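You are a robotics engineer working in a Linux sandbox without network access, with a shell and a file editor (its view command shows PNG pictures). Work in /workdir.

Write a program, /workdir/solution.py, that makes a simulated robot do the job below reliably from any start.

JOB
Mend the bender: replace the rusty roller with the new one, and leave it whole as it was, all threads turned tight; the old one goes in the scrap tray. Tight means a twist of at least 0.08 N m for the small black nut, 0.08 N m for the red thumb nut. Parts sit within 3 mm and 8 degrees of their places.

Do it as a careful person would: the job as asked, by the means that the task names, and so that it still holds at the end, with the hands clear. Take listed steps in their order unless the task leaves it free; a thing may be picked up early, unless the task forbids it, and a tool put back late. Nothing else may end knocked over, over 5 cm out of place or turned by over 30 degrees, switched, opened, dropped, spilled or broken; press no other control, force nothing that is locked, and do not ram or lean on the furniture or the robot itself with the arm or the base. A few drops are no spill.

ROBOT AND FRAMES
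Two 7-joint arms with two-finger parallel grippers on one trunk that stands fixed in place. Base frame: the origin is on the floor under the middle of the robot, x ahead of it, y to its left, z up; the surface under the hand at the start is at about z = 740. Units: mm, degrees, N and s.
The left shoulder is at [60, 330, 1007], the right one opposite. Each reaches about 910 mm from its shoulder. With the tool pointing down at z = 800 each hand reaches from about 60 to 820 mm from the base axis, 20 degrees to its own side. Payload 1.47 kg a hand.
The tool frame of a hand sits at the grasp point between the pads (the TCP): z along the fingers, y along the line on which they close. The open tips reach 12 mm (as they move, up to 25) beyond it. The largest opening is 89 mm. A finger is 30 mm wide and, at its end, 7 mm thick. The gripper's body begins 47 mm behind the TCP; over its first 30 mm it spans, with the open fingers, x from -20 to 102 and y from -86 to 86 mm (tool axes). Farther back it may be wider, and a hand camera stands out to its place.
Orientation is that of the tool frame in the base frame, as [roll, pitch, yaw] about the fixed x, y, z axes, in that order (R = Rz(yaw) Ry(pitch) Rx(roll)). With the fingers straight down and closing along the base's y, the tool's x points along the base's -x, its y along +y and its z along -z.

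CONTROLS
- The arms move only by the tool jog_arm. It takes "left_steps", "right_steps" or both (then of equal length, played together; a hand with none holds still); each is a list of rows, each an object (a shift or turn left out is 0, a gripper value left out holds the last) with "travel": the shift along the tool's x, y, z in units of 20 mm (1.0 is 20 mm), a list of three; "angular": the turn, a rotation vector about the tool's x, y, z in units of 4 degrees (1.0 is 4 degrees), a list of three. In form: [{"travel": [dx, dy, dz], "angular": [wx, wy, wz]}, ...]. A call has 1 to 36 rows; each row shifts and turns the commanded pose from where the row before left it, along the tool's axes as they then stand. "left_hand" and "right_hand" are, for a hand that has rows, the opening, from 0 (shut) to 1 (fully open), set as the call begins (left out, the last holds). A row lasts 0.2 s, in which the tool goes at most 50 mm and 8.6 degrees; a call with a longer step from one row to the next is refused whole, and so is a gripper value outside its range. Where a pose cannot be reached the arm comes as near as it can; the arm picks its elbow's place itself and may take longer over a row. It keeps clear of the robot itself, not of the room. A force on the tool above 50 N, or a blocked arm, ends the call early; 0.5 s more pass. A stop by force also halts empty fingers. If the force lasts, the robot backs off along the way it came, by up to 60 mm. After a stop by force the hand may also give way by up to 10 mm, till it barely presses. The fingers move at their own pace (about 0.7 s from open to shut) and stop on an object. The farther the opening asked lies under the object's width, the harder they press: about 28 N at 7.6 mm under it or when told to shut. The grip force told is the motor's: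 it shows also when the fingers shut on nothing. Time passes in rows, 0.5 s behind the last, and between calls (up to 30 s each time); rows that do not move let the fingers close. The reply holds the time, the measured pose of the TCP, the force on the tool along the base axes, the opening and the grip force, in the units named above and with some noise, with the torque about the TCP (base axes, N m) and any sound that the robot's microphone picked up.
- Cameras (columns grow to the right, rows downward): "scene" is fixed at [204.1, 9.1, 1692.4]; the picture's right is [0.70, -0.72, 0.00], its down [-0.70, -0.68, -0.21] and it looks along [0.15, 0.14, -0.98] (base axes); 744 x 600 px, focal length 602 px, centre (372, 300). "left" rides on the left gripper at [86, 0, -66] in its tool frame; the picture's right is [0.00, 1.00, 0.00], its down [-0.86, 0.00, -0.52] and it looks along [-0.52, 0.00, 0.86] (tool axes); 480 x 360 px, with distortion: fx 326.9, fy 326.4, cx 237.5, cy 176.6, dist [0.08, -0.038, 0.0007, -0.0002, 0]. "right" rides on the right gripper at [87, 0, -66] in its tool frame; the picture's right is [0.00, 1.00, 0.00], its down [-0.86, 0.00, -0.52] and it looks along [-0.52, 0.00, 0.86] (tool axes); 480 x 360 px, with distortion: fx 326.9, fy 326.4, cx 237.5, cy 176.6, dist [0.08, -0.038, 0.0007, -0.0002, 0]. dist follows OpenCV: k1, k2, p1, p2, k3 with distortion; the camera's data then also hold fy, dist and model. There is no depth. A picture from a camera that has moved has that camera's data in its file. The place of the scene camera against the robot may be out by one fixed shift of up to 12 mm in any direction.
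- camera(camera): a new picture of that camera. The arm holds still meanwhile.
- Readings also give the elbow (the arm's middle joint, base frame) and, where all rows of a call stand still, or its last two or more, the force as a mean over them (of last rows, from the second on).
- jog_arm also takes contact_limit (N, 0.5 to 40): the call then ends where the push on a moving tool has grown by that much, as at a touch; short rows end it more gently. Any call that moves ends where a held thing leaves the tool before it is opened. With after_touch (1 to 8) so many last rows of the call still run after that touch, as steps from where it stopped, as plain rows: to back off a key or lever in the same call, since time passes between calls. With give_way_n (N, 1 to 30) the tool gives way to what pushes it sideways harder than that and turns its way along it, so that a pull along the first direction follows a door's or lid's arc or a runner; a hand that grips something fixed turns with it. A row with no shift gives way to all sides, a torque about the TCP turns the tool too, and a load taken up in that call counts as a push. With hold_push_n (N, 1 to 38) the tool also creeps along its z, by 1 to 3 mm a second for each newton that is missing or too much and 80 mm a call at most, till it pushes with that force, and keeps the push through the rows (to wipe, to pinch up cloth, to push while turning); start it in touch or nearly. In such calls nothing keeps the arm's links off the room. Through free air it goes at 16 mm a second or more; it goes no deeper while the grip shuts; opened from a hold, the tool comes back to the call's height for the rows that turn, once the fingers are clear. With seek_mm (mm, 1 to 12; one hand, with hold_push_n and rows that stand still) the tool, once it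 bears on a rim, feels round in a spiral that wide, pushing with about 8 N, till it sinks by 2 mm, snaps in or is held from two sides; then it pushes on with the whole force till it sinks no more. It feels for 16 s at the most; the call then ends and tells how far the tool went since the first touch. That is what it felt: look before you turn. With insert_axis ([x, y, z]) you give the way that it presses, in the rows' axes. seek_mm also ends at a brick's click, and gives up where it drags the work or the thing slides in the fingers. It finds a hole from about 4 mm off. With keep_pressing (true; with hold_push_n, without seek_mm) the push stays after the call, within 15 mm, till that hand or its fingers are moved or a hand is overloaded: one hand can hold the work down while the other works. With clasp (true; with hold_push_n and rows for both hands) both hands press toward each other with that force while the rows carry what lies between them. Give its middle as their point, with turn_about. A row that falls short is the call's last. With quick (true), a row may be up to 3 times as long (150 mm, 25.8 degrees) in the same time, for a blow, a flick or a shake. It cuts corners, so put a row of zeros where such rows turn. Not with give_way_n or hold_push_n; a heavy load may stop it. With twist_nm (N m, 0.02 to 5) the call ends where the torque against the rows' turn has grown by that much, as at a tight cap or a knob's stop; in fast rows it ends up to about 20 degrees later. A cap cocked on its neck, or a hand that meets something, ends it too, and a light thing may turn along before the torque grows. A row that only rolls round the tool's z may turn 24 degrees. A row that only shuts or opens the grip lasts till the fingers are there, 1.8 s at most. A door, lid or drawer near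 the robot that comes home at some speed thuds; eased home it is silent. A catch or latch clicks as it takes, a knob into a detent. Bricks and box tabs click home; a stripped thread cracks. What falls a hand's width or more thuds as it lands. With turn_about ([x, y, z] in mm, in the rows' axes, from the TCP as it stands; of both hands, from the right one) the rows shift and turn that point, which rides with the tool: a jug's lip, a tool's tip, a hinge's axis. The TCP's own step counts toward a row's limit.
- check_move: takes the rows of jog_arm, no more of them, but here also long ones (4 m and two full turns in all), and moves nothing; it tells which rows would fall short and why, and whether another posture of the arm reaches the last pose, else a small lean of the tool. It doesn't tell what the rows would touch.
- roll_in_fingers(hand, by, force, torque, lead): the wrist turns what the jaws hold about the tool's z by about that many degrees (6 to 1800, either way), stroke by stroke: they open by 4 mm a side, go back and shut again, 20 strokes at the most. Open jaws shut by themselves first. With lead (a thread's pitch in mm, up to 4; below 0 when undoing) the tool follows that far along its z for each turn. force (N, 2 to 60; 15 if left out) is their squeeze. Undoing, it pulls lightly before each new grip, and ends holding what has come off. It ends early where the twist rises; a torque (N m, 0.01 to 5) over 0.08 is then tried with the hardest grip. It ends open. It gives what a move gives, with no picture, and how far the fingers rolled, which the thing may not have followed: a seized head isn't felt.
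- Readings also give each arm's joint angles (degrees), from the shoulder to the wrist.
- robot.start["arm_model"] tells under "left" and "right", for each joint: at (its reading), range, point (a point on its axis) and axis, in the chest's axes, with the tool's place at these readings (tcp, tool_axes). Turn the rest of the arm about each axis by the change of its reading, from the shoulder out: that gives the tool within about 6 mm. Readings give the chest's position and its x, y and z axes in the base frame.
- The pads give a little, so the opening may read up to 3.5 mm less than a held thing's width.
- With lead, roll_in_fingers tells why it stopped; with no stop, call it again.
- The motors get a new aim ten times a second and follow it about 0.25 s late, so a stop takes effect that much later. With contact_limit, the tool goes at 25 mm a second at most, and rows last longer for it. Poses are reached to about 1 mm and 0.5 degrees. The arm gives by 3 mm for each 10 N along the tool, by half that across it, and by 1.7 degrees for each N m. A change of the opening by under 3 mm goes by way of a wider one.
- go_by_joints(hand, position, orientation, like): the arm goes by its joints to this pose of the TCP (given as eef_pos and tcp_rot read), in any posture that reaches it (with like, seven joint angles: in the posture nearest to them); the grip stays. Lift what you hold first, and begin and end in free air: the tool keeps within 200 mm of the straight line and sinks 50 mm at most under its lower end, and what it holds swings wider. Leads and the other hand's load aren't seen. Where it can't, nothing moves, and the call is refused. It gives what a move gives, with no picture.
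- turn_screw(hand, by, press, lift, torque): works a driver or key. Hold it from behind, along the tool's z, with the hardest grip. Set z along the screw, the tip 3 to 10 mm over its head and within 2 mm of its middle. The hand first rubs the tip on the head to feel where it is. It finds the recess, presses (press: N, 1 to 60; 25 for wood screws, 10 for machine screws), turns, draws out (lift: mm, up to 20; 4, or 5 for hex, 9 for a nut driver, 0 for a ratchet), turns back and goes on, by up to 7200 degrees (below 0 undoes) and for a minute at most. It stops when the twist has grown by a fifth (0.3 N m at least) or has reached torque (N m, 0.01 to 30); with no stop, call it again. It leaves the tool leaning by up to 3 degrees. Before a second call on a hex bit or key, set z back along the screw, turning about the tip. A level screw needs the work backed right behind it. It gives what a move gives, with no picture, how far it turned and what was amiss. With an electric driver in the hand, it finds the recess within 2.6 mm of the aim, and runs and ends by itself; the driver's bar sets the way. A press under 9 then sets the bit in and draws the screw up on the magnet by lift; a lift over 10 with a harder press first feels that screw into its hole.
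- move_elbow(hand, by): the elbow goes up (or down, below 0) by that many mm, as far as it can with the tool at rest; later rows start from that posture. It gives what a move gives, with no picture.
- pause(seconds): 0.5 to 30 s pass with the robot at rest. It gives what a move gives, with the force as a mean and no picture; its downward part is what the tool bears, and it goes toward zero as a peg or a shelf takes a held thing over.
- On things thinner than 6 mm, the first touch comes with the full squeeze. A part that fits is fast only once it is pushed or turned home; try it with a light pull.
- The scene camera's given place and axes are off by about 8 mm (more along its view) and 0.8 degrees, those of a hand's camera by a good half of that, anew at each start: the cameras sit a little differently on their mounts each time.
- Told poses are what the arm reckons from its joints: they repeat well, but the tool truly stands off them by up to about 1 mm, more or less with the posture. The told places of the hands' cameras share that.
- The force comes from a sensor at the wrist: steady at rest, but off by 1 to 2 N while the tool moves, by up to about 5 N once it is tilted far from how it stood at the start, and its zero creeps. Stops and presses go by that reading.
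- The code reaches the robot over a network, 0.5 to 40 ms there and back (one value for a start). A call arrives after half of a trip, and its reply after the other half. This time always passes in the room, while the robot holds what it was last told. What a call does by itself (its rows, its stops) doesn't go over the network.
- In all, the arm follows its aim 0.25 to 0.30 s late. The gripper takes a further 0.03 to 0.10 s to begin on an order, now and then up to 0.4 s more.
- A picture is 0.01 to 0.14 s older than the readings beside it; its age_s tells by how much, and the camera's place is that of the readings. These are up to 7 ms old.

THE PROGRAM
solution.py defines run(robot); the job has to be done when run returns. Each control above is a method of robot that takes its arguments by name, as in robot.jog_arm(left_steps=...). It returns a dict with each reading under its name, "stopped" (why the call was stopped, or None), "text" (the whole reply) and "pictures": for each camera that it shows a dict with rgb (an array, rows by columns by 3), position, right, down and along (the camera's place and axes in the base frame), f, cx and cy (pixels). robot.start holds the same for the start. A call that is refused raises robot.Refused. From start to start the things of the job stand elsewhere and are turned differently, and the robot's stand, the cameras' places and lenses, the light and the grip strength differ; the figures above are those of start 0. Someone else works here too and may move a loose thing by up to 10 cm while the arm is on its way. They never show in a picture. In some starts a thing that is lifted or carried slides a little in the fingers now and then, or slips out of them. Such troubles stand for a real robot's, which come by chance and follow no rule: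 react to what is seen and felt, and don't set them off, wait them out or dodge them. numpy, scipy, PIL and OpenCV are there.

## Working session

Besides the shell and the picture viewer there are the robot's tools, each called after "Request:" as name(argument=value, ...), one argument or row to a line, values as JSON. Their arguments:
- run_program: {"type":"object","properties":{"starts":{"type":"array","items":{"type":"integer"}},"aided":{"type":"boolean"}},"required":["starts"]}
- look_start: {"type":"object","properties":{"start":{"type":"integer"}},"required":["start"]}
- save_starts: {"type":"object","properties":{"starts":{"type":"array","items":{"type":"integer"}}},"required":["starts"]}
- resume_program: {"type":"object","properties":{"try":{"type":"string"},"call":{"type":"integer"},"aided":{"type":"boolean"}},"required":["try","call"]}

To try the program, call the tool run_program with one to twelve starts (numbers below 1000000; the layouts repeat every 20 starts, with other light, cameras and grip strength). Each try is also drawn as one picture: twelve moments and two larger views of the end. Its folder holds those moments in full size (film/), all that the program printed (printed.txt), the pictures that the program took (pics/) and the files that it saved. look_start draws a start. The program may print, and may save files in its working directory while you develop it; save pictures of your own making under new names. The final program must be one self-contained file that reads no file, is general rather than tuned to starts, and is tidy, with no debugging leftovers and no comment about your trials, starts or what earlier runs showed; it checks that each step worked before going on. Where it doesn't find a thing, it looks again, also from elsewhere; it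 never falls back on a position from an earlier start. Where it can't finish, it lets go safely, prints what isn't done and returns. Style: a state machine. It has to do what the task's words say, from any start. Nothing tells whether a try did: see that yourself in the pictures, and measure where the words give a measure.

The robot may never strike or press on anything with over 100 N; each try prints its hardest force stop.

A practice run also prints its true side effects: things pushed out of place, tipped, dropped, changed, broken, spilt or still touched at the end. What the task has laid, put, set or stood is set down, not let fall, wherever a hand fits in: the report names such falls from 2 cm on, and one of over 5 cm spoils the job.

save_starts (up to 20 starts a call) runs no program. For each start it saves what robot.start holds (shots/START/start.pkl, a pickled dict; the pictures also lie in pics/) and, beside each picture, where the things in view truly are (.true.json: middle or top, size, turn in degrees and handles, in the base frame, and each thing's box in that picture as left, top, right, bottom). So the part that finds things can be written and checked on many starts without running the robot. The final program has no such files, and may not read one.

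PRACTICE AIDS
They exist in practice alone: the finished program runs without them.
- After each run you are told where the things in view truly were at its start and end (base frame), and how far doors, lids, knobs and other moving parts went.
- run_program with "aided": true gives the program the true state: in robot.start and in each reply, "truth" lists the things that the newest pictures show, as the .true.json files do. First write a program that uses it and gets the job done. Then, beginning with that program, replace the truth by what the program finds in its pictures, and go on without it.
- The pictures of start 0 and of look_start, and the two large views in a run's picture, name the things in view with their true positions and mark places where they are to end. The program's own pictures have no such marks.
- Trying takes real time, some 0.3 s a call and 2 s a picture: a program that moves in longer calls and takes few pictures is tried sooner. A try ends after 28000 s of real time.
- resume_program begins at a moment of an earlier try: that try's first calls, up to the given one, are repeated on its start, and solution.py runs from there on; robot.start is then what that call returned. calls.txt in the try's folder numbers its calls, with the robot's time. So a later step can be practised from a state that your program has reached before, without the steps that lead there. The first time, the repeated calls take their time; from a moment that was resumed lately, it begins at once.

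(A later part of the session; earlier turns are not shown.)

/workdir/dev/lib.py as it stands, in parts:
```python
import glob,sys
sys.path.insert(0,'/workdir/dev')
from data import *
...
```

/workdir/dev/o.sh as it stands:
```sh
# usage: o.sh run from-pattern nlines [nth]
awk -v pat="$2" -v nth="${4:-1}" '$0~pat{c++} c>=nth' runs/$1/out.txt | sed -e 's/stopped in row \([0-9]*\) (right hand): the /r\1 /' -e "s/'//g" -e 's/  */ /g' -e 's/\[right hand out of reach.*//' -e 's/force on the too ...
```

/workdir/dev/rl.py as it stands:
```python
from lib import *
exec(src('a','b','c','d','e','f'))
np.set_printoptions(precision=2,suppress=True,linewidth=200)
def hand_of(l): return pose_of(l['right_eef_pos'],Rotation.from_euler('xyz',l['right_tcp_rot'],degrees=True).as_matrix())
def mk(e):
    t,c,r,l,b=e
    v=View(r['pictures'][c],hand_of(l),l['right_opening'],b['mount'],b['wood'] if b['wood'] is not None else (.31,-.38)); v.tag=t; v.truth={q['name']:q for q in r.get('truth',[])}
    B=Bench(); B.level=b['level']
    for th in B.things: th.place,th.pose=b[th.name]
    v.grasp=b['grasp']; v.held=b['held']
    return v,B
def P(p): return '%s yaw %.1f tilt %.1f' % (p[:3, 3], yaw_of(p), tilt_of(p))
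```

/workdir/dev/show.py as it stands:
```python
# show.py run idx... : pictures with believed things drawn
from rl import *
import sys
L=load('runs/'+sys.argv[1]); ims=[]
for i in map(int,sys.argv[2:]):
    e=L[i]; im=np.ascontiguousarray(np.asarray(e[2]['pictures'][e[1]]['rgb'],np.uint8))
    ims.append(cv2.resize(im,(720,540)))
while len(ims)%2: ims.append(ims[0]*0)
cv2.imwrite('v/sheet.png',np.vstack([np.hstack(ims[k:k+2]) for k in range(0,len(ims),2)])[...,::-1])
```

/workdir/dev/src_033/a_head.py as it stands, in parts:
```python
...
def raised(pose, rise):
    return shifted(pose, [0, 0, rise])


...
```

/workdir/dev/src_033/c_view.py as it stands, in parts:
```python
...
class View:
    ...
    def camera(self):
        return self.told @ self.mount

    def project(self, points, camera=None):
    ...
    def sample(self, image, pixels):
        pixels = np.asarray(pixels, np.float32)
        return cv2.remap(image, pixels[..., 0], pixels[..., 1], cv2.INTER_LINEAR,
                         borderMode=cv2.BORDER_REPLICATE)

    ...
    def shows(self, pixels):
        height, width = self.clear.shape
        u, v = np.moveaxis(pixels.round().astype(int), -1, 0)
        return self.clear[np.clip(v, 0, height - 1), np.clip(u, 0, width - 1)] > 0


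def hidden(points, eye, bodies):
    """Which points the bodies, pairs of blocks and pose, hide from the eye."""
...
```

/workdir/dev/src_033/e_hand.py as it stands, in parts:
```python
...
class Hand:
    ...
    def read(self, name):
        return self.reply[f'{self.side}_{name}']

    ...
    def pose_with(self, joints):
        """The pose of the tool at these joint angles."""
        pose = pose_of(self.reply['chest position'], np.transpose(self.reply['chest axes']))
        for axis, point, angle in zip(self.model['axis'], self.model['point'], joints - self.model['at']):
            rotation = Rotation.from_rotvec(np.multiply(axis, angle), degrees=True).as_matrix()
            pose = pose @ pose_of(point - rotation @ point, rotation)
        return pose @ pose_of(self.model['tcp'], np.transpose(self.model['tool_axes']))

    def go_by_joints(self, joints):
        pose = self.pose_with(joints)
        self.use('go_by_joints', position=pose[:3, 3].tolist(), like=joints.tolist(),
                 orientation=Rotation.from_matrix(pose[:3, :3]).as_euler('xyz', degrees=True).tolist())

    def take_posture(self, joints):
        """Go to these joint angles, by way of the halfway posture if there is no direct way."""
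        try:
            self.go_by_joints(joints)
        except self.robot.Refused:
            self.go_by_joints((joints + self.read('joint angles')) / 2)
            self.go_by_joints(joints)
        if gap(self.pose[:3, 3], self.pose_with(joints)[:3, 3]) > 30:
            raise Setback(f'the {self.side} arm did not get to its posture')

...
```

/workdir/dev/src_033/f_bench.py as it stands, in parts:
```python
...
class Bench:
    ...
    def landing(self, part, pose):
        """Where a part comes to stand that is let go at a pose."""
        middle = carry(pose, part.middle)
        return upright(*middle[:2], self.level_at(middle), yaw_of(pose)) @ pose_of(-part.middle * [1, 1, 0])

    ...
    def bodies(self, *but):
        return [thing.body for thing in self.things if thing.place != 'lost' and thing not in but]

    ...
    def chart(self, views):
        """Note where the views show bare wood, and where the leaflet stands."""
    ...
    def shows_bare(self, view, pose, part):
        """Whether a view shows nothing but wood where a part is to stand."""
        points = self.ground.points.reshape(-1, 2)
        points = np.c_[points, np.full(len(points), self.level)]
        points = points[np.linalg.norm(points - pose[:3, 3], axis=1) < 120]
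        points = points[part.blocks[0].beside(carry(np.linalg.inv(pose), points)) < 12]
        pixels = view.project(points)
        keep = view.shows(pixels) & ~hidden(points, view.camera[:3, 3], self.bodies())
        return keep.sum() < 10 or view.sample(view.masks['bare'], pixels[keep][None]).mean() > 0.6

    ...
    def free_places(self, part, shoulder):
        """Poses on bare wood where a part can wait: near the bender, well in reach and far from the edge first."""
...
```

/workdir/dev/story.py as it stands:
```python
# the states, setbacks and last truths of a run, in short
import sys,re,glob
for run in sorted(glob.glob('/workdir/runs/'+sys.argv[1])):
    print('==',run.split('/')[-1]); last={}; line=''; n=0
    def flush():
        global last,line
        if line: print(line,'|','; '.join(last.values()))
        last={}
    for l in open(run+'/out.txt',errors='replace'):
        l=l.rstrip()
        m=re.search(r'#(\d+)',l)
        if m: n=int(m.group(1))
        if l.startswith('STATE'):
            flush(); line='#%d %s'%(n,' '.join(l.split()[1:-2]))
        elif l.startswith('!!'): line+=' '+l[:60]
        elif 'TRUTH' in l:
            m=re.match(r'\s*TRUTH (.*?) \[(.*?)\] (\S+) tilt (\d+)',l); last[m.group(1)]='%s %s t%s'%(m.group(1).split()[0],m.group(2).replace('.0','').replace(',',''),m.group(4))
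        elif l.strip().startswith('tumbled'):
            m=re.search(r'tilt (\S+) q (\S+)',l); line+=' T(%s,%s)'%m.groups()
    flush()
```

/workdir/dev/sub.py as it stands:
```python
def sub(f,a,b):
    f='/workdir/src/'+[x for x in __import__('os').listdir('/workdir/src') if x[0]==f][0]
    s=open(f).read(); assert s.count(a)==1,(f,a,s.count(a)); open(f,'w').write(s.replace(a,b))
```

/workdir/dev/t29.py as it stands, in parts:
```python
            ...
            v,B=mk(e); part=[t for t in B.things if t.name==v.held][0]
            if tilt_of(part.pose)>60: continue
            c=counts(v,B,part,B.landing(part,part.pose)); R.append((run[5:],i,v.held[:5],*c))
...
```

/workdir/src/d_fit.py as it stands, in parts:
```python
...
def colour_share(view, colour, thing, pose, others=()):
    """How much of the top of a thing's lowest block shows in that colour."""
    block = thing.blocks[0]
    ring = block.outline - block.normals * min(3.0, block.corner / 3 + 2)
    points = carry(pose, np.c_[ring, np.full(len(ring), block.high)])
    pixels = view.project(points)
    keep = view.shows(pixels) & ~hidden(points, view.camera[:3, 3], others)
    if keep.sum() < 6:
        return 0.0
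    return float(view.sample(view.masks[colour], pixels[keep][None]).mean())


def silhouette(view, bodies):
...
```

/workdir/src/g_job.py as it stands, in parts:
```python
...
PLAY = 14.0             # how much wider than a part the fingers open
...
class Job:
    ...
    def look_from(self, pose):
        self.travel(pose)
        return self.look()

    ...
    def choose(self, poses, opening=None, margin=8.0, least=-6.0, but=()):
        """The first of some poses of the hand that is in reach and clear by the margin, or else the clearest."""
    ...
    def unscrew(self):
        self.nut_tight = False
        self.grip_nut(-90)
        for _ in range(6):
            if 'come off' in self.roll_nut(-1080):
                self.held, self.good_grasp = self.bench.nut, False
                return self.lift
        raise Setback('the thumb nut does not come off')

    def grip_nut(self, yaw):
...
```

View /workdir/v/sheet.png

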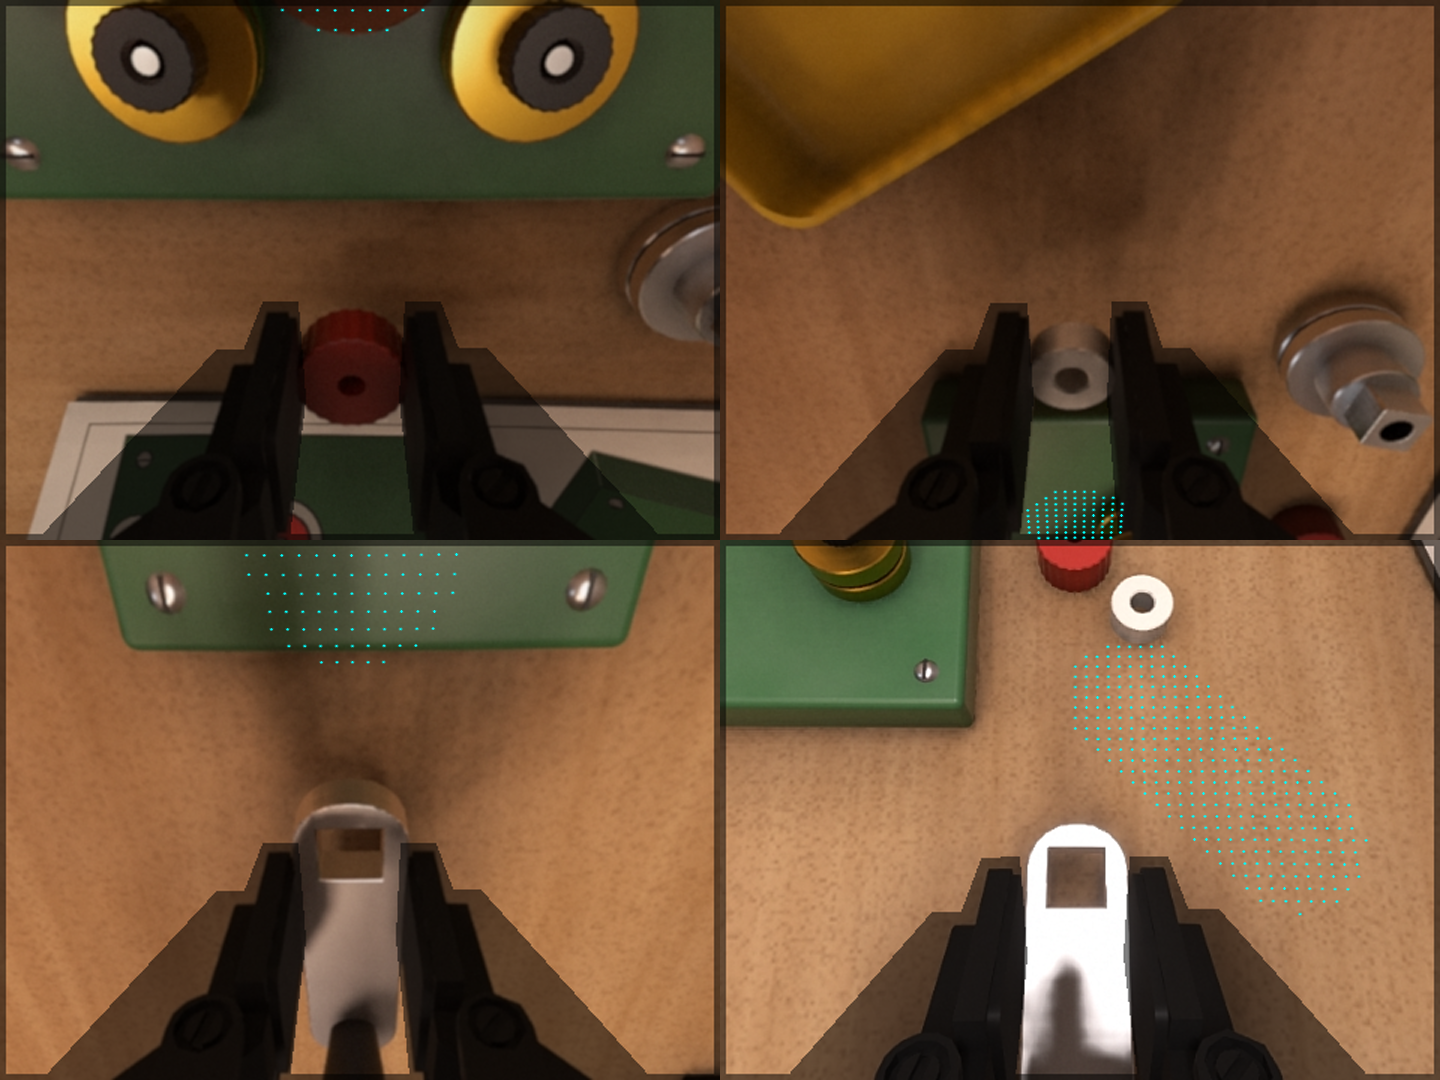

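```bash
cd /workdir; sed -i 's/            if tilt_of(part.pose)>60: continue/            part.pose=v.hand@v.grasp\n            if tilt_of(part.pose)>60: continue/' dev/t29.py; python3 dev/t29.py 2>&1 | sed 's/np.int64//g' | cut -c1-250 | head -50
```

```text
crank 64 [[330.0, 331.0, 351.0, 355.0], [25.0, 28.45, 108.5, 324.0], [0.22, 0.29, 0.83, 1.0], [0.0, 0.0, 75.5, 320.0], [-1.0, -1.0, 0.93, 1.0]]
white 55 [[99.0, 99.0, 99.0, 101.0], [33.0, 40.4, 84.0, 97.0], [0.53, 0.72, 0.96, 1.0], [12.0, 19.1, 62.0, 75.0], [0.83, 0.92, 1.0, 1.0]]
red t 35 [[127.0, 127.0, 128.0, 130.0], [22.0, 35.1, 105.0, 120.0], [0.52, 0.6, 0.91, 1.0], [7.0, 9.8, 80.0, 101.0], [0.7, 0.85, 1.0, 1.0]]
new r 5 [[191.0, 191.4, 193.0, 196.0], [33.0, 48.2, 117.0, 130.0], [0.76, 0.76, 0.79, 0.95], [7.0, 19.0, 81.0, 98.0], [0.81, 0.81, 0.94, 1.0]]
rusty 2 [[192.0, 192.05, 192.5, 193.0], [46.0, 53.35, 119.5, 193.0], [0.43, 0.46, 0.7, 0.98], [12.0, 21.05, 102.5, 193.0], [0.98, 0.98, 0.99, 1.0]]
('030_start24', 49, 'crank', 338, (31)) 0.26 4 0.25
('030_start31', 61, 'crank', 352, (208)) 0.77 124 0.75
('030_start31', 91, 'red t', 127, (36)) 0.52 7 0.7
('030_start35', 26, 'crank', 352, (116)) 0.39 80 0.43
('031_start22', 33, 'rusty', 192, (46)) 0.43 12 1.0
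('031_start32', 119, 'white', 100, (33)) 0.68 17 1.0
('033_start62', 23, 'crank', 349, (120)) 0.63 87 0.69
('033_start71', 23, 'crank', 353, (110)) 0.77 75 0.77
('033_start77', 15, 'red t', 129, (33)) 0.58 11 0.82
('033_start77', 26, 'crank', 352, (113)) 0.77 78 0.8
('033_start82', 23, 'crank', 353, (117)) 0.72 86 0.79
('034_start84', 56, 'crank', 331, (25)) 0.42 0 -1
('034_start84', 57, 'crank', 352, (44)) 0.25 0 -1
('034_start84', 58, 'crank', 353, (31)) 0.42 1 1.0
('034_start84', 59, 'crank', 351, (38)) 0.29 0 -1
('034_start84', 60, 'crank', 352, (39)) 0.31 0 -1
('034_start84', 61, 'crank', 354, (35)) 0.38 1 1.0
('034_start84', 62, 'crank', 333, (28)) 0.41 0 -1
('034_start84', 63, 'crank', 334, (28)) 0.22 1 1.0
('034_start84', 64, 'crank', 331, (26)) 0.4 1 1.0
('034_start84', 65, 'crank', 344, (31)) 0.39 1 1.0
('034_start84', 66, 'crank', 345, (31)) 0.41 1 1.0
('034_start90', 24, 'crank', 352, (114)) 0.5 77 0.55
('034_start91', 23, 'crank', 355, (115)) 0.64 77 0.72
('034_start91', 57, 'white', 101, (39)) 0.53 12 0.99
('034_start91', 58, 'white', 99, (38)) 0.64 14 0.93
('034_start91', 75, 'crank', 340, (38)) 0.66 10 1.0
('034_start93', 23, 'crank', 344, (117)) 0.75 76 0.8
('034_start97', 15, 'red t', 127, (22)) 0.61 7 1.0
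('034_start97', 46, 'crank', 353, (118)) 0.75 81 0.79
```

```bash
cd /workdir; python3 - <<'E'
import sys; sys.path.insert(0,'/workdir/dev')
from sub import sub
sub('f','''        """Whether a view shows nothing but wood where a part is to stand."""
''','''        """Whether a view shows wood where a part is to stand, as far as it shows that place at all."""
''')
sub('f','''        pixels = view.project(points)
        keep = view.shows(pixels) & ~hidden(points, view.camera[:3, 3], self.bodies())
        return keep.sum() < 10 or view.sample(view.masks['bare'], pixels[keep][None]).mean() > 0.6
''','''        pixels = view.project(points)[None]
        unhidden = cv2.erode(view.clear * (1 - silhouette(view, self.bodies())), np.ones((15, 15), np.uint8))
        bare = view.sample(view.masks['bare'], pixels)[view.sample(unhidden, pixels) > 0]
        return len(bare) < 20 or bare.mean() > 0.55
''')
sub('e','''    def go_by_joints(self, joints):
        pose = self.pose_with(joints)
''','''    def go_by_joints(self, joints, lowest=0.0):
        """Go to these joint angles, or to a like posture higher up if the tool would then be too low."""
        pose = self.pose_with(joints)
        pose = raised(pose, max(0.0, lowest - pose[2, 3]))
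''')
sub('e',"self.go_by_joints((joints + self.read('joint angles')) / 2)","self.go_by_joints((joints + self.read('joint angles')) / 2, lowest=self.pose[2, 3])")
sub('g','''        for _ in range(6):
            places = itertools.islice(filter(is_roomy, bench.free_places(standing, hand.shoulder)), 120)
            grip = self.choose(map(grip_at, places), part.width + PLAY)
            view = self.look_from(raised(grip, 30))
            if part.toppled or bench.shows_bare(view, bench.landing(part, grip @ self.grasp), part):
''','''        def best_grip():
            places = itertools.islice(filter(is_roomy, bench.free_places(standing, hand.shoulder)), 120)
            return self.choose(map(grip_at, places), part.width + PLAY)

        for attempt in range(6):
            try:
                grip = best_grip()
            except Setback:
                bench.chart(self.overview)
                grip = best_grip()
            view = self.look_from(raised(grip, 30))
            if part.toppled or attempt > 2 or bench.shows_bare(view, bench.landing(part, grip @ self.grasp), part):
''')
E
for s in 90 85 93 97 95; do python3 dev/story.py 034_start$s | grep -n '!!' | grep -v INJECT | cut -c1-200; done; sh dev/o.sh 034_start93 "STATE scrap" 40 | grep -v TRUTH | head -30
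```

```text
25:#171 put_on new roller !! put_on: the new roller does not go on the post | new 453 20 778 t0
27:#221 put_aside new roller !! put_aside: stopped in row 4 (right hand): the held thing  | new 559 6 758 t0
32:#250 put_on new roller !! put_on: the new roller does not go on the post | new 453 20 778 t0
42:#349 put_on crank !! put_on: stopped in row 3 (right hand): the held thing lef | 
47:#376 put_on crank !! put_on: stopped in row 2 (right hand): the held thing lef | crank 525 -117 760 t0
60:#452 put_on crank !! put_on: stopped in row 3 (right hand): the held thing lef | crank 358 -95 761 t1
74:#522 start_thread red thumb nut !! start_thread: the thumb nut slides over its thread, so it | red 453 20 817 t0
79:#585 withdraw None !! The bender is mended and the rusty roller is in the scrap | 
23:#155 put_on new roller !! put_on: the new roller has slid in the fingers | new 353 20 847 t0
28:#177 put_on new roller !! put_on: stopped in row 2 (right hand): the held thing lef | 
70:#432 withdraw None !! The bender is mended and the rusty roller is in the scrap | 
19:#120 scrap rusty roller !! scrap: the arm fell short | rusty 430 281 831 t0
59:#393 withdraw None !! The bender is mended and the rusty roller is in the scrap | 
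11:#75 search red thumb nut T(33.0,0.27) T(57.7,0.34) !! search: the red thumb nut is not to be seen | 
59:#471 withdraw None !! The bender is mended and the rusty roller is in the scrap | 
47:#317 take white spacer !! take: the fingers did not get round the white spacer | 
63:#438 withdraw None !! The bender is mended and the rusty roller is in the scrap | 
STATE scrap rusty roller cpu 15
 #121 check reaches the last pose from here; it does with the tool turned by [29.0, 7.0, 0.0] degrees about the base axes)
 #122 check eaches the last pose from here; it does with the tool turned by [30.0, -3.0, 0.0] degrees about the base axes)
 #123 check eaches the last pose from here; it does with the tool turned by [29.0, -6.0, 0.0] degrees about the base axes)
 #124 check eaches the last pose from here; it does with the tool turned by [28.0, 10.0, 0.0] degrees about the base axes)
 #125 check reaches the last pose from here; it does with the tool turned by [30.0, 5.0, 0.0] degrees about the base axes)
 #128 jog_ 11 t340 [430.6 281.2 865.9 -90.6 0.2 -0.1] F [-0.4, -0.2, -1.1] Mz 0.01 op 14.1 J7 -27.7 
!! scrap: the arm fell short
STATE recover rusty roller cpu 16
 #129 jog_ 5 t342 [430.5 280. 885. -90.7 -0. 0.2] F [-0.2, 0.3, -1.6] Mz -0.01 op 14.1 J7 -28.6 {contact_limit: 10} 
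STATE scrap rusty roller cpu 16
 #130 check reaches the last pose from here; it does with the tool turned by [29.0, 7.0, 0.0] degrees about the base axes)
 #131 check eaches the last pose from here; it does with the tool turned by [30.0, -3.0, 0.0] degrees about the base axes)
 #132 check eaches the last pose from here; it does with the tool turned by [29.0, -6.0, 0.0] degrees about the base axes)
 #133 check eaches the last pose from here; it does with the tool turned by [28.0, 10.0, 0.0] degrees about the base axes)
 #134 check reaches the last pose from here; it does with the tool turned by [30.0, 5.0, 0.0] degrees about the base axes)
 #135 check d (1 is at the shoulder); short by 49.0 mm and 18.0 degrees; another posture of the arm reaches the last pose)
 #136 check nd (1 is at the shoulder); short by 42.0 mm and 7.0 degrees; another posture of the arm reaches the last pose)
 #138 jog_ 10 t345 [ 429.7 289.1 859.1 -145.8 -0.2 12.2] F [-0.6, 0.4, -1.7] Mz -0.04 op 14.1 J7 30.2 
 #139 pic 27
 settle scrap tray [436.36 293.8 739.7 ] yaw 61.6 tilt 0.0 q 0.66
 #140 jog_ 10 t348 [ 430.2 289.2 821.2 -145.8 -0.1 12.2] F [-0.3, 0.5, -1.6] Mz -0.02 op 14.1 J7 30.7 {contact_limit: 4} 
 #141 jog_ 17 t351 [ 430.7 289.3 799.4 -145.8 -0.1 12.2] F [-0.5, 0.4, 0.0] Mz -0.02 op 14.1 J7 30.9 {contact_limit: 2.5} r16 TOUCH
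 #142 jog_ 1 t352 [ 430.7 289.3 799.4 -145.8 -0.1 12.2] F [-0.5, 0.4, 0.3] Mz -0.03 op 27.6 J7 30.9 {right_hand: 0.32} 
 #143 jog_ 5 t354 [ 430.2 289.2 839.2 -145.8 -0.1 12.2] F [-0.4, 0.3, -0.1] Mz -0.01 op 27.6 J7 30.5 
 #144 pic 28
 settle rusty roller [436.5 294.21 743.7 ] yaw -145.5 tilt 0.0 q 0.60
STATE tighten_guides None cpu 16
 #146 jog_ 1 t357 [ 430.4 289.5 860.3 -145.8 -0.1 12.2] F [-0.5, 0.1, 0.0] Mz -0.01 op 27.6 J7 30.2 
 #147 jog_ 14 t360 [425.5 36.7 860.8 -43.6 0. 0. ] F [-0.8, 0.1, 0.5] Mz 0.01 op 27.6 J7 -84.7 
```

```bash
cd /workdir; sh dev/o.sh 034_start90 "STATE put_on" 14; echo ...; sh dev/o.sh 034_start90 "STATE put_aside new" 62 | cut -c1-150
```

```text
STATE put_on new roller cpu 18
 #172 jog_ 4 t409 [554. 50.2 879.5 -76. -0. -0.2] F [0.0, -0.1, -1.6] Mz 0.0 op 14.0 J7 -57.9 
 TRUTH new roller [553.0, 50.0, 845.0] -75.0 tilt 0 [826.0, 863.0]
 #173 jog_ 8 t411 [454.9 20.1 884.8 -90.2 -0. -0.3] F [0.0, -0.1, -1.8] Mz 0.0 op 14.0 J7 -42.1 
 TRUTH new roller [454.0, 20.0, 850.0] -90.0 tilt 0 [832.0, 868.0]
 #174 pic 33
 look_at_post [454.31 20.48 740.6 ] yaw -0.2 tilt 0.0
 seen_in_hand new roller [-0.38 0.25 52.5 ] (was [-0.22 0.43 52.5 ]) q 0.76
 #175 jog_ 6 t413 [453.9 20.7 874.6 -90.1 -0. -0.3] F [-0.1, -0.3, -1.6] Mz -0.01 op 14.0 J7 -41.6 
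 TRUTH new roller [453.0, 21.0, 840.0] -90.0 tilt 0 [821.0, 858.0]
 #176 jog_ 36 t421 [454.2 20.8 821. -90.1 0.3 -0.7] F [0.3, -0.2, -1.9] Mz 0.0 op 14.0 J7 -39.5 {give_way_n: 1, contact_limit: 7} 
 TRUTH new roller [453.0, 20.0, 781.0] -90.0 tilt 1 [763.0, 800.0]
 #177 jog_ 7 t422 [454.2 20.7 818. -90.2 0.3 -0.7] F [0.2, -0.2, 0.0] Mz 0.0 op 14.0 J7 -39.4 {give_way_n: 1, contact_limit: 7} r6 TOUCH
 TRUTH new roller [453.0, 20.0, 778.0] -90.0 tilt 0 [760.0, 796.0]
...
STATE put_aside new roller cpu 18
 #223 jog_ 12 t484 [543.4 -3.9 877. -0.3 -0.1 -0.2] F [-0.1, 0.3, -2.0] Mz 0.0 op 14.0 J7 -133.1 
 TRUTH new roller [544.0, -3.0, 839.0] 0.0 tilt 0 [821.0, 857.0]
 #224 jog_ 5 t486 [542.1 -4.7 837.2 -0.4 0.1 -0. ] F [0.4, -0.3, -2.0] Mz 0.03 op 0.0 J7 -131.5 r4 held thing left the tool; the commanded 
 TRUTH new roller [559.0, 6.0, 758.0] 2.0 tilt 0 [740.0, 776.0]
!! put_aside: r4 held thing left the tool
STATE recover new roller cpu 19
 #225 jog_ 1 t487 [544. -4.4 838.5 -0.4 -0. -0.2] F [-0.1, -0.1, -0.2] Mz 0.01 op 28.1 J7 -131.6 {right_hand: 0.32} 
 #226 jog_ 6 t488 [543.3 -3.9 862.2 -0.4 -0.1 -0.2] F [0.2, -0.1, -0.5] Mz 0.01 op 28.1 J7 -132.4 {contact_limit: 10} 
 #227 jog_ 11 t491 [ 543.1 -4.7 1076.9 -0.4 -0.1 -0.2] F [0.4, 0.1, -0.1] Mz 0.0 op 28.1 J7 -136.8 
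 #228 go_b 0 t494 [ 368.7 -18.7 1111.3 -114.9 -1.6 0.5] F [-0.1, -0.2, -0.1] Mz 0.0 op 28.1 J7 -20.7 
STATE search new roller cpu 19
 #230 jog_ 1 t497 [ 368.9 -18.7 1111.3 -114.9 -1.5 0.2] F [0.3, 0.3, -0.1] Mz 0.0 op 88.8 J7 -20.7 {right_hand: 1.0} 
 #232 jog_ 12 t500 [ 503.8 -4.1 939.9 -180. 0.2 31.4] F [0.5, -0.3, -0.3] Mz -0.01 op 88.8 J7 72.9 
 #233 pic 34
 #235 jog_ 5 t503 [ 546.3 1.9 844.3 -166.1 0. 16. ] F [0.3, -0.2, 0.0] Mz -0.02 op 88.8 J7 39.9 
 #236 pic 35
 #238 jog_ 15 t507 [557.1 17.6 845. -76.3 -0.1 0.1] F [0.2, -0.4, 0.0] Mz 0.0 op 88.8 J7 -52.6 
 #239 pic 36
 settle new roller [559.97 5.23 740.6 ] yaw 2.5 tilt 0.0 q 0.74
 settle new roller [560.59 5.19 740.6 ] yaw 1.0 tilt 0.0 q 0.68
STATE take new roller cpu 21
 #242 jog_ 1 t509 [557.6 17.1 846.2 -76.3 -0.1 0.1] F [0.0, 0.0, 0.0] Mz 0.0 op 88.8 J7 -62.1 
 #243 jog_ 2 t510 [559.4 5.7 846.6 -87.3 -0.1 0.2] F [0.3, 0.4, 0.0] Mz 0.02 op 88.8 J7 -53.0 
 #244 jog_ 3 t512 [560.1 5.1 823. -87.2 0.1 0.1] F [0.6, -0.2, -0.2] Mz 0.01 op 27.5 J7 -52.8 {right_hand: 0.32} 
 #245 pic 37
 settle new roller [560.6 5.09 740.6 ] yaw 2.2 tilt 0.0 q 0.71
 #246 jog_ 1 t513 [560.4 5.4 817.3 -87.7 0.1 0.1] F [0.1, 0.1, 0.0] Mz 0.01 op 27.5 J7 -52.2 
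 #247 jog_ 7 t515 [560.9 5. 793.6 -87.7 0.1 0.1] F [0.0, -0.2, 0.0] Mz 0.0 op 27.5 J7 -51.9 {contact_limit: 5} 
 #248 jog_ 1 t516 [560.9 5. 793.6 -87.7 0. 0.1] F [-0.1, 0.1, 0.2] Mz 0.01 op 14.0 J7 -51.9 {right_hand: 0.0} 
 #249 pic 38
 seen_in_hand new roller [-0.26 0.38 53. ] (was [ 0. -0. 53.]) q 0.60
STATE lift new roller cpu 21
 #250 jog_ 3 t517 [560.8 5.4 806.4 -87.7 0.1 0.1] F [0.4, 0.2, -1.6] Mz -0.01 op 14.0 J7 -52.1 {contact_limit: 15} 
 TRUTH new roller [560.0, 6.0, 771.0] 2.0 tilt 0 [753.0, 789.0]
STATE put_on new roller cpu 21
 #251 jog_ 4 t519 [560.2 5.4 879.7 -87.7 0.1 0.1] F [-0.3, -0.5, -2.0] Mz 0.0 op 14.0 J7 -53.1 
 TRUTH new roller [559.0, 6.0, 844.0] 2.0 tilt 0 [826.0, 862.0]
 #252 jog_ 8 t521 [453.4 20.3 885.7 -90.4 -0.2 0.2] F [0.3, -0.2, -2.2] Mz 0.0 op 14.0 J7 -43.5 
 TRUTH new roller [452.0, 21.0, 850.0] 0.0 tilt 0 [832.0, 868.0]
 #253 pic 39
 look_at_post [454.49 20.24 740.6 ] yaw -0.2 tilt 0.0
 seen_in_hand new roller [-0.07 0.35 53. ] (was [-0.26 0.38 53. ]) q 0.76
 #254 jog_ 6 t523 [454.6 20.5 874.6 -90.5 -0.2 0.2] F [0.3, 0.0, -1.8] Mz -0.01 op 14.0 J7 -43.2 
 TRUTH new roller [454.0, 21.0, 839.0] 0.0 tilt 0 [821.0, 857.0]
 #255 jog_ 36 t531 [454. 19.8 820.7 -90.4 -0.1 0.2] F [0.4, 0.1, -1.7] Mz 0.02 op 14.0 J7 -41.5 {give_way_n: 1, contact_limit: 7} 
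 TRUTH new roller [453.0, 20.0, 783.0] 0.0 tilt 0 [765.0, 801.0]
 #256 jog_ 6 t532 [454.3 20.2 815.3 -90.4 -0.1 0.2] F [0.3, 0.2, -0.2] Mz 0.0 op 14.0 J7 -41.3 {give_way_n: 1, contact_limit: 7} r6 TOUCH
 TRUTH new roller [453.0, 20.0, 778.0] 0.0 tilt 0 [760.0, 796.0]
 #257 jog_ 3 t534 [454.3 20.2 815.3 -90.4 -0.1 0.2] F [-1.9, -2.0, 5.7] Mz 0.0 op 14.0 J7 -41.3 {give_way_n: 1, contact_limit: 11} 
 #258 jog_ 2 t535 [454.4 20.2 815.3 -90.4 -0.1 0.2] F [-2.1, -0.6, 1.4] Mz 0.0 op 14.0 J7 -41.4 
 #259 jog_ 4 t536 [454.3 20.1 815.3 -90.4 -0.1 0.2] F [0.2, 0.0, 0.4] Mz 0.0 op 14.0 J7 -41.3 {give_way_n: 1, contact_limit: 7} r4 TOUCH
 #260 jog_ 3 t537 [454.3 20.1 815.3 -90.4 -0.1 0.2] F [-1.9, -2.0, 5.8] Mz 0.0 op 14.0 J7 -41.3 {give_way_n: 1, contact_limit: 11} 
 #261 jog_ 2 t538 [454.4 20.1 815.3 -90.4 -0.1 0.2] F [-1.9, -2.3, 3.1] Mz 0.01 op 14.0 J7 -41.3 
 #262 jog_ 4 t539 [454.2 20. 815.3 -90.4 -0.1 0.2] F [0.3, -0.1, 0.2] Mz 0.0 op 14.0 J7 -41.3 {give_way_n: 1, contact_limit: 7} r4 TOUCH
 #263 jog_ 3 t541 [454.3 20.1 815.3 -90.4 -0.2 0.2] F [-1.4, -2.0, 5.5] Mz 0.01 op 14.0 J7 -41.3 {give_way_n: 1, contact_limit: 11} 
 #264 jog_ 2 t542 [454.3 20.2 815.3 -90.5 -0.2 0.2] F [1.0, -1.7, 2.0] Mz 0.01 op 14.0 J7 -41.2 
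 #265 jog_ 4 t543 [454. 20.2 815.3 -90.4 -0.2 0.2] F [0.3, -1.2, 1.2] Mz 0.02 op 14.0 J7 -41.2 {give_way_n: 1, contact_limit: 7} r4 TOUCH
 #266 jog_ 3 t544 [454. 20.2 815.3 -90.4 -0.2 0.2] F [-1.6, -2.5, 6.0] Mz 0.01 op 14.0 J7 -41.2 {give_way_n: 1, contact_limit: 11} 
 #267 jog_ 2 t545 [454. 20.2 815.3 -90.4 -0.2 0.2] F [0.7, -0.2, 0.2] Mz 0.02 op 14.0 J7 -41.2 
 #268 jog_ 4 t546 [453.9 20.1 815.3 -90.4 -0.2 0.2] F [-0.1, -0.1, 0.6] Mz 0.02 op 14.0 J7 -41.2 {give_way_n: 1, contact_limit: 7} r4 TOUCH
 #269 jog_ 3 t548 [454. 20.2 815.3 -90.4 -0.2 0.2] F [-1.9, -2.2, 6.0] Mz 0.01 op 14.0 J7 -41.2 {give_way_n: 1, contact_limit: 11} 
```

```bash
cd /workdir; python3 dev/story.py 034_start97 | sed -n 7,16p | cut -c1-200;  sh dev/o.sh 034_start97 "STATE put_aside" 30 | cut -c1-150; echo; python3 dev/story.py 034_start95 | sed -n 43,52p | cut -c1-200; sh dev/o.sh 034_start95 "#317" 16 | cut -c1-150
```

```text
#45 search new roller | 
#53 unscrew red thumb nut | white 553 20 802 t4; red 553 20 825 t0
#64 lift red thumb nut | red 553 19 839 t0
#65 put_aside red thumb nut | red 555 -100 747 t1
#75 search red thumb nut T(33.0,0.27) T(57.7,0.34) !! search: the red thumb nut is not to be seen | 
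#120 recover red thumb nut | 
#123 search new roller | 
#134 search red thumb nut T(96.5,0.22) T(57.1,0.34) | 
#161 take white spacer | 
#168 lift white spacer | white 554 19 838 t4
STATE put_aside red thumb nut cpu 13
 #67 jog_ 1 t268 [553.3 18.7 861.2 40.5 -0.2 -0.2] F [-0.4, 0.0, -0.2] Mz -0.02 op 26.8 J7 -167.0 
 TRUTH red thumb nut [553.0, 19.0, 841.0] 41.0 tilt 0 [834.0, 847.0]
 #68 jog_ 18 t272 [ 555.1 -100.7 861.1 -90.4 -0.2 -0.2] F [-0.4, 0.1, -0.2] Mz -0.01 op 26.8 J7 -57.1 
 TRUTH red thumb nut [555.0, -100.0, 841.0] -90.0 tilt 0 [834.0, 847.0]
 #69 jog_ 6 t274 [555.3 -99.9 796.5 -90.2 -0. -0.3] F [-0.3, 0.1, -0.1] Mz -0.01 op 26.8 J7 -54.8 
 TRUTH red thumb nut [555.0, -99.0, 776.0] -90.0 tilt 1 [769.0, 782.0]
 #70 pic 15
 #71 jog_ 22 t279 [ 555.6 -100.2 767.5 -90.2 -0. -0.3] F [-0.4, -0.4, 0.4] Mz -0.02 op 26.8 J7 -53.7 {contact_limit: 2.5} r21 TOUCH
 TRUTH red thumb nut [555.0, -100.0, 747.0] -90.0 tilt 1 [740.0, 753.0]
 #72 jog_ 1 t280 [ 555.5 -100.2 767.4 -90.2 -0. -0.3] F [-0.3, -0.2, 0.0] Mz -0.02 op 41.2 J7 -53.7 {right_hand: 0.47} 
 #73 jog_ 5 t282 [ 555.5 -100. 807.6 -90.2 -0. -0.3] F [-0.3, -0.2, 0.2] Mz -0.02 op 41.2 J7 -55.2 
 #74 pic 16
 settle red thumb nut [ 553.86 -102.86 740.1 ] yaw -90.2 tilt 0.0 q 0.00
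STATE search red thumb nut cpu 14
 #76 jog_ 3 t284 [ 554.5 -101.2 889.5 -90.2 -0. -0.3] F [-0.4, -0.2, -0.5] Mz -0.01 op 41.2 J7 -58.1 
 #77 jog_ 1 t285 [555.4 -99.8 890.1 -90.2 -0. -0.3] F [-0.2, -0.1, -0.1] Mz 0.0 op 88.7 J7 -58.1 {right_hand: 1.0} 
 #79 jog_ 15 t288 [ 517. -100. 938.6 -179.8 -0.4 31. ] F [-0.5, 0.0, 0.0] Mz -0.02 op 88.7 J7 57.2 
 #80 pic 17
 #82 jog_ 8 t291 [ 490.4 -295.9 843.8 -194.8 -0.1 0.1] F [-0.4, 0.2, -0.1] Mz -0.01 op 88.7 J7 20.3 
 #83 pic 18
 #85 jog_ 14 t294 [ 482.2 -281.5 843.9 -105. -0.2 -0.3] F [-0.7, -0.2, -0.1] Mz -0.01 op 88.7 J7 -67.4 
 #86 pic 19
 settle red thumb nut [ 473.6 -299.04 740.1 ] yaw 0.0 tilt 0.0 q 0.02
 settle red thumb nut [ 467.07 -294.81 740.1 ] yaw 0.0 tilt 0.0 q 0.08
 tumbled red thumb nut [ 484.55 -306.92 751.23] yaw 6.4 tilt 33.0 q 0.27
 #88 jog_ 13 t301 [ 514.8 19.5 1058.8 -180. -0.1 30.7] F [-0.5, 0.3, 0.0] Mz -0.04 op 88.7 J7 59.9 
 #89 pic 20
 #91 jog_ 8 t303 [ 514.7 -181.6 1059.4 -179.9 -0.1 30.8] F [-0.4, 0.2, -0.2] Mz -0.04 op 88.7 J7 22.5 
 #92 pic 21

#296 take crank | 
#305 lift crank | crank 484 140 772 t0
#306 put_on crank | crank 554 -14 807 t0; new 553 20 778 t0
#313 leave_on_post crank | crank 554 -15 805 t5
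#317 take white spacer !! take: the fingers did not get round the white spacer | 
#330 recover white spacer | 
#334 search white spacer | 
#347 take white spacer | 
#354 lift white spacer | white 580 -124 757 t0
#355 put_aside white spacer | white 459 21 745 t0
STATE take white spacer cpu 37
 #319 jog_ 1 t599 [554.1 -1.4 865.5 -90.2 -0.3 -0.6] F [0.3, 1.2, -0.4] Mz -0.02 op 39.6 J7 -49.8 
 #320 jog_ 12 t602 [ 591.2 -125.9 866.3 -0.4 -0.2 -0.1] F [0.3, 1.0, -0.1] Mz -0.01 op 39.6 J7 -148.0 
 #321 jog_ 4 t603 [ 590.7 -124.7 810.2 -0.5 -0.2 -0.1] F [0.7, 1.4, -0.4] Mz -0.01 op 35.6 J7 -145.7 {right_hand: 0.4} 
 #322 pic 57
 settle white spacer [ 580.27 -124.59 740.1 ] yaw -0.6 tilt 0.0 q 0.87
 #324 jog_ 1 t604 [ 590.9 -125.7 813.2 -0.5 -0.2 -0.1] F [0.7, 1.2, -0.2] Mz 0.0 op 35.6 J7 -145.9 
 #325 jog_ 5 t606 [ 577.9 -124.8 814.7 -0.5 -0.2 14.9] F [0.7, 1.3, -0.4] Mz 0.04 op 35.6 J7 -150.5 {right_hand: 0.4} 
 #326 pic 58
 settle white spacer [ 580.64 -124.33 740.1 ] yaw -0.6 tilt 0.0 q 0.88
 #327 jog_ 1 t607 [ 578.6 -124.1 809.4 -0.5 -0.1 15. ] F [0.6, 1.3, -0.3] Mz 0.03 op 35.6 J7 -150.5 
 #328 jog_ 10 t609 [ 578.7 -123.8 770.5 -0.5 -0.1 15.1] F [0.4, 1.2, -0.2] Mz 0.03 op 35.6 J7 -150.1 {contact_limit: 5} 
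 #329 jog_ 1 t610 [ 578.7 -123.8 770.6 -0.5 -0.1 15.1] F [0.6, 1.2, -0.1] Mz 0.02 op 26.0 J7 -150.1 {right_hand: 0.0} 
 #330 jog_ 1 t611 [ 578.7 -123.8 770.5 -0.5 -0.1 15.1] F [0.6, 1.5, -0.3] Mz 0.04 op 35.6 J7 -150.1 {right_hand: 0.4} 
!! take: the fingers did not get round the white spacer
STATE recover white spacer cpu 38
```

```bash
cd /workdir; python3 dev/show.py 034_start97 15 16 17 20; cp v/sheet.png v/a.png; python3 dev/show.py 034_start95 57 58; cp v/sheet.png v/b.png; sh dev/o.sh 034_start97 "STATE search red" 48 2 | grep -v jog_ | cut -c1-150
```

```text
STATE search red thumb nut cpu 24
 #139 pic 33
 #142 pic 34
 #145 pic 35
 settle red thumb nut [ 473.75 -298.82 740.1 ] yaw 0.0 tilt 0.0 q 0.00
 settle red thumb nut [ 479.04 -295.04 740.1 ] yaw 0.0 tilt 0.0 q 0.08
 tumbled red thumb nut [ 495.53 -303.01 763.54] yaw 113.0 tilt 96.5 q 0.22
 #148 pic 36
 #151 pic 37
 #155 pic 38
 #160 pic 39
 settle red thumb nut [ 556. -100.28 740.1 ] yaw 0.0 tilt 0.0 q 0.88
 settle red thumb nut [554.43 -92.03 740.1 ] yaw 0.0 tilt 0.0 q 0.00
 tumbled red thumb nut [555.1 -95.43 746.76] yaw 7.2 tilt 57.1 q 0.34
STATE take white spacer cpu 32
 #164 pic 40
 look_at_post [553.79 19.43 740.1 ] yaw -0.0 tilt 0.0
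 seen_on_post white spacer [553.93 19.37 797.42] yaw -90.3 tilt 0.0 q 0.59
 #168 pic 41
 seen_in_hand white spacer [-0.64 0.85 26.8 ] (was [ 0.13 0. 26.8 ]) q 0.51
STATE lift white spacer cpu 32
 TRUTH white spacer [554.0, 19.0, 838.0] 29.0 tilt 4 [832.0, 844.0]
STATE put_aside white spacer cpu 32
 TRUTH white spacer [508.0, -124.0, 839.0] 119.0 tilt 3 [834.0, 845.0]
 TRUTH white spacer [508.0, -124.0, 775.0] 119.0 tilt 3 [769.0, 780.0]
 #174 pic 42
 TRUTH white spacer [508.0, -124.0, 745.0] 119.0 tilt 3 [740.0, 751.0]
```

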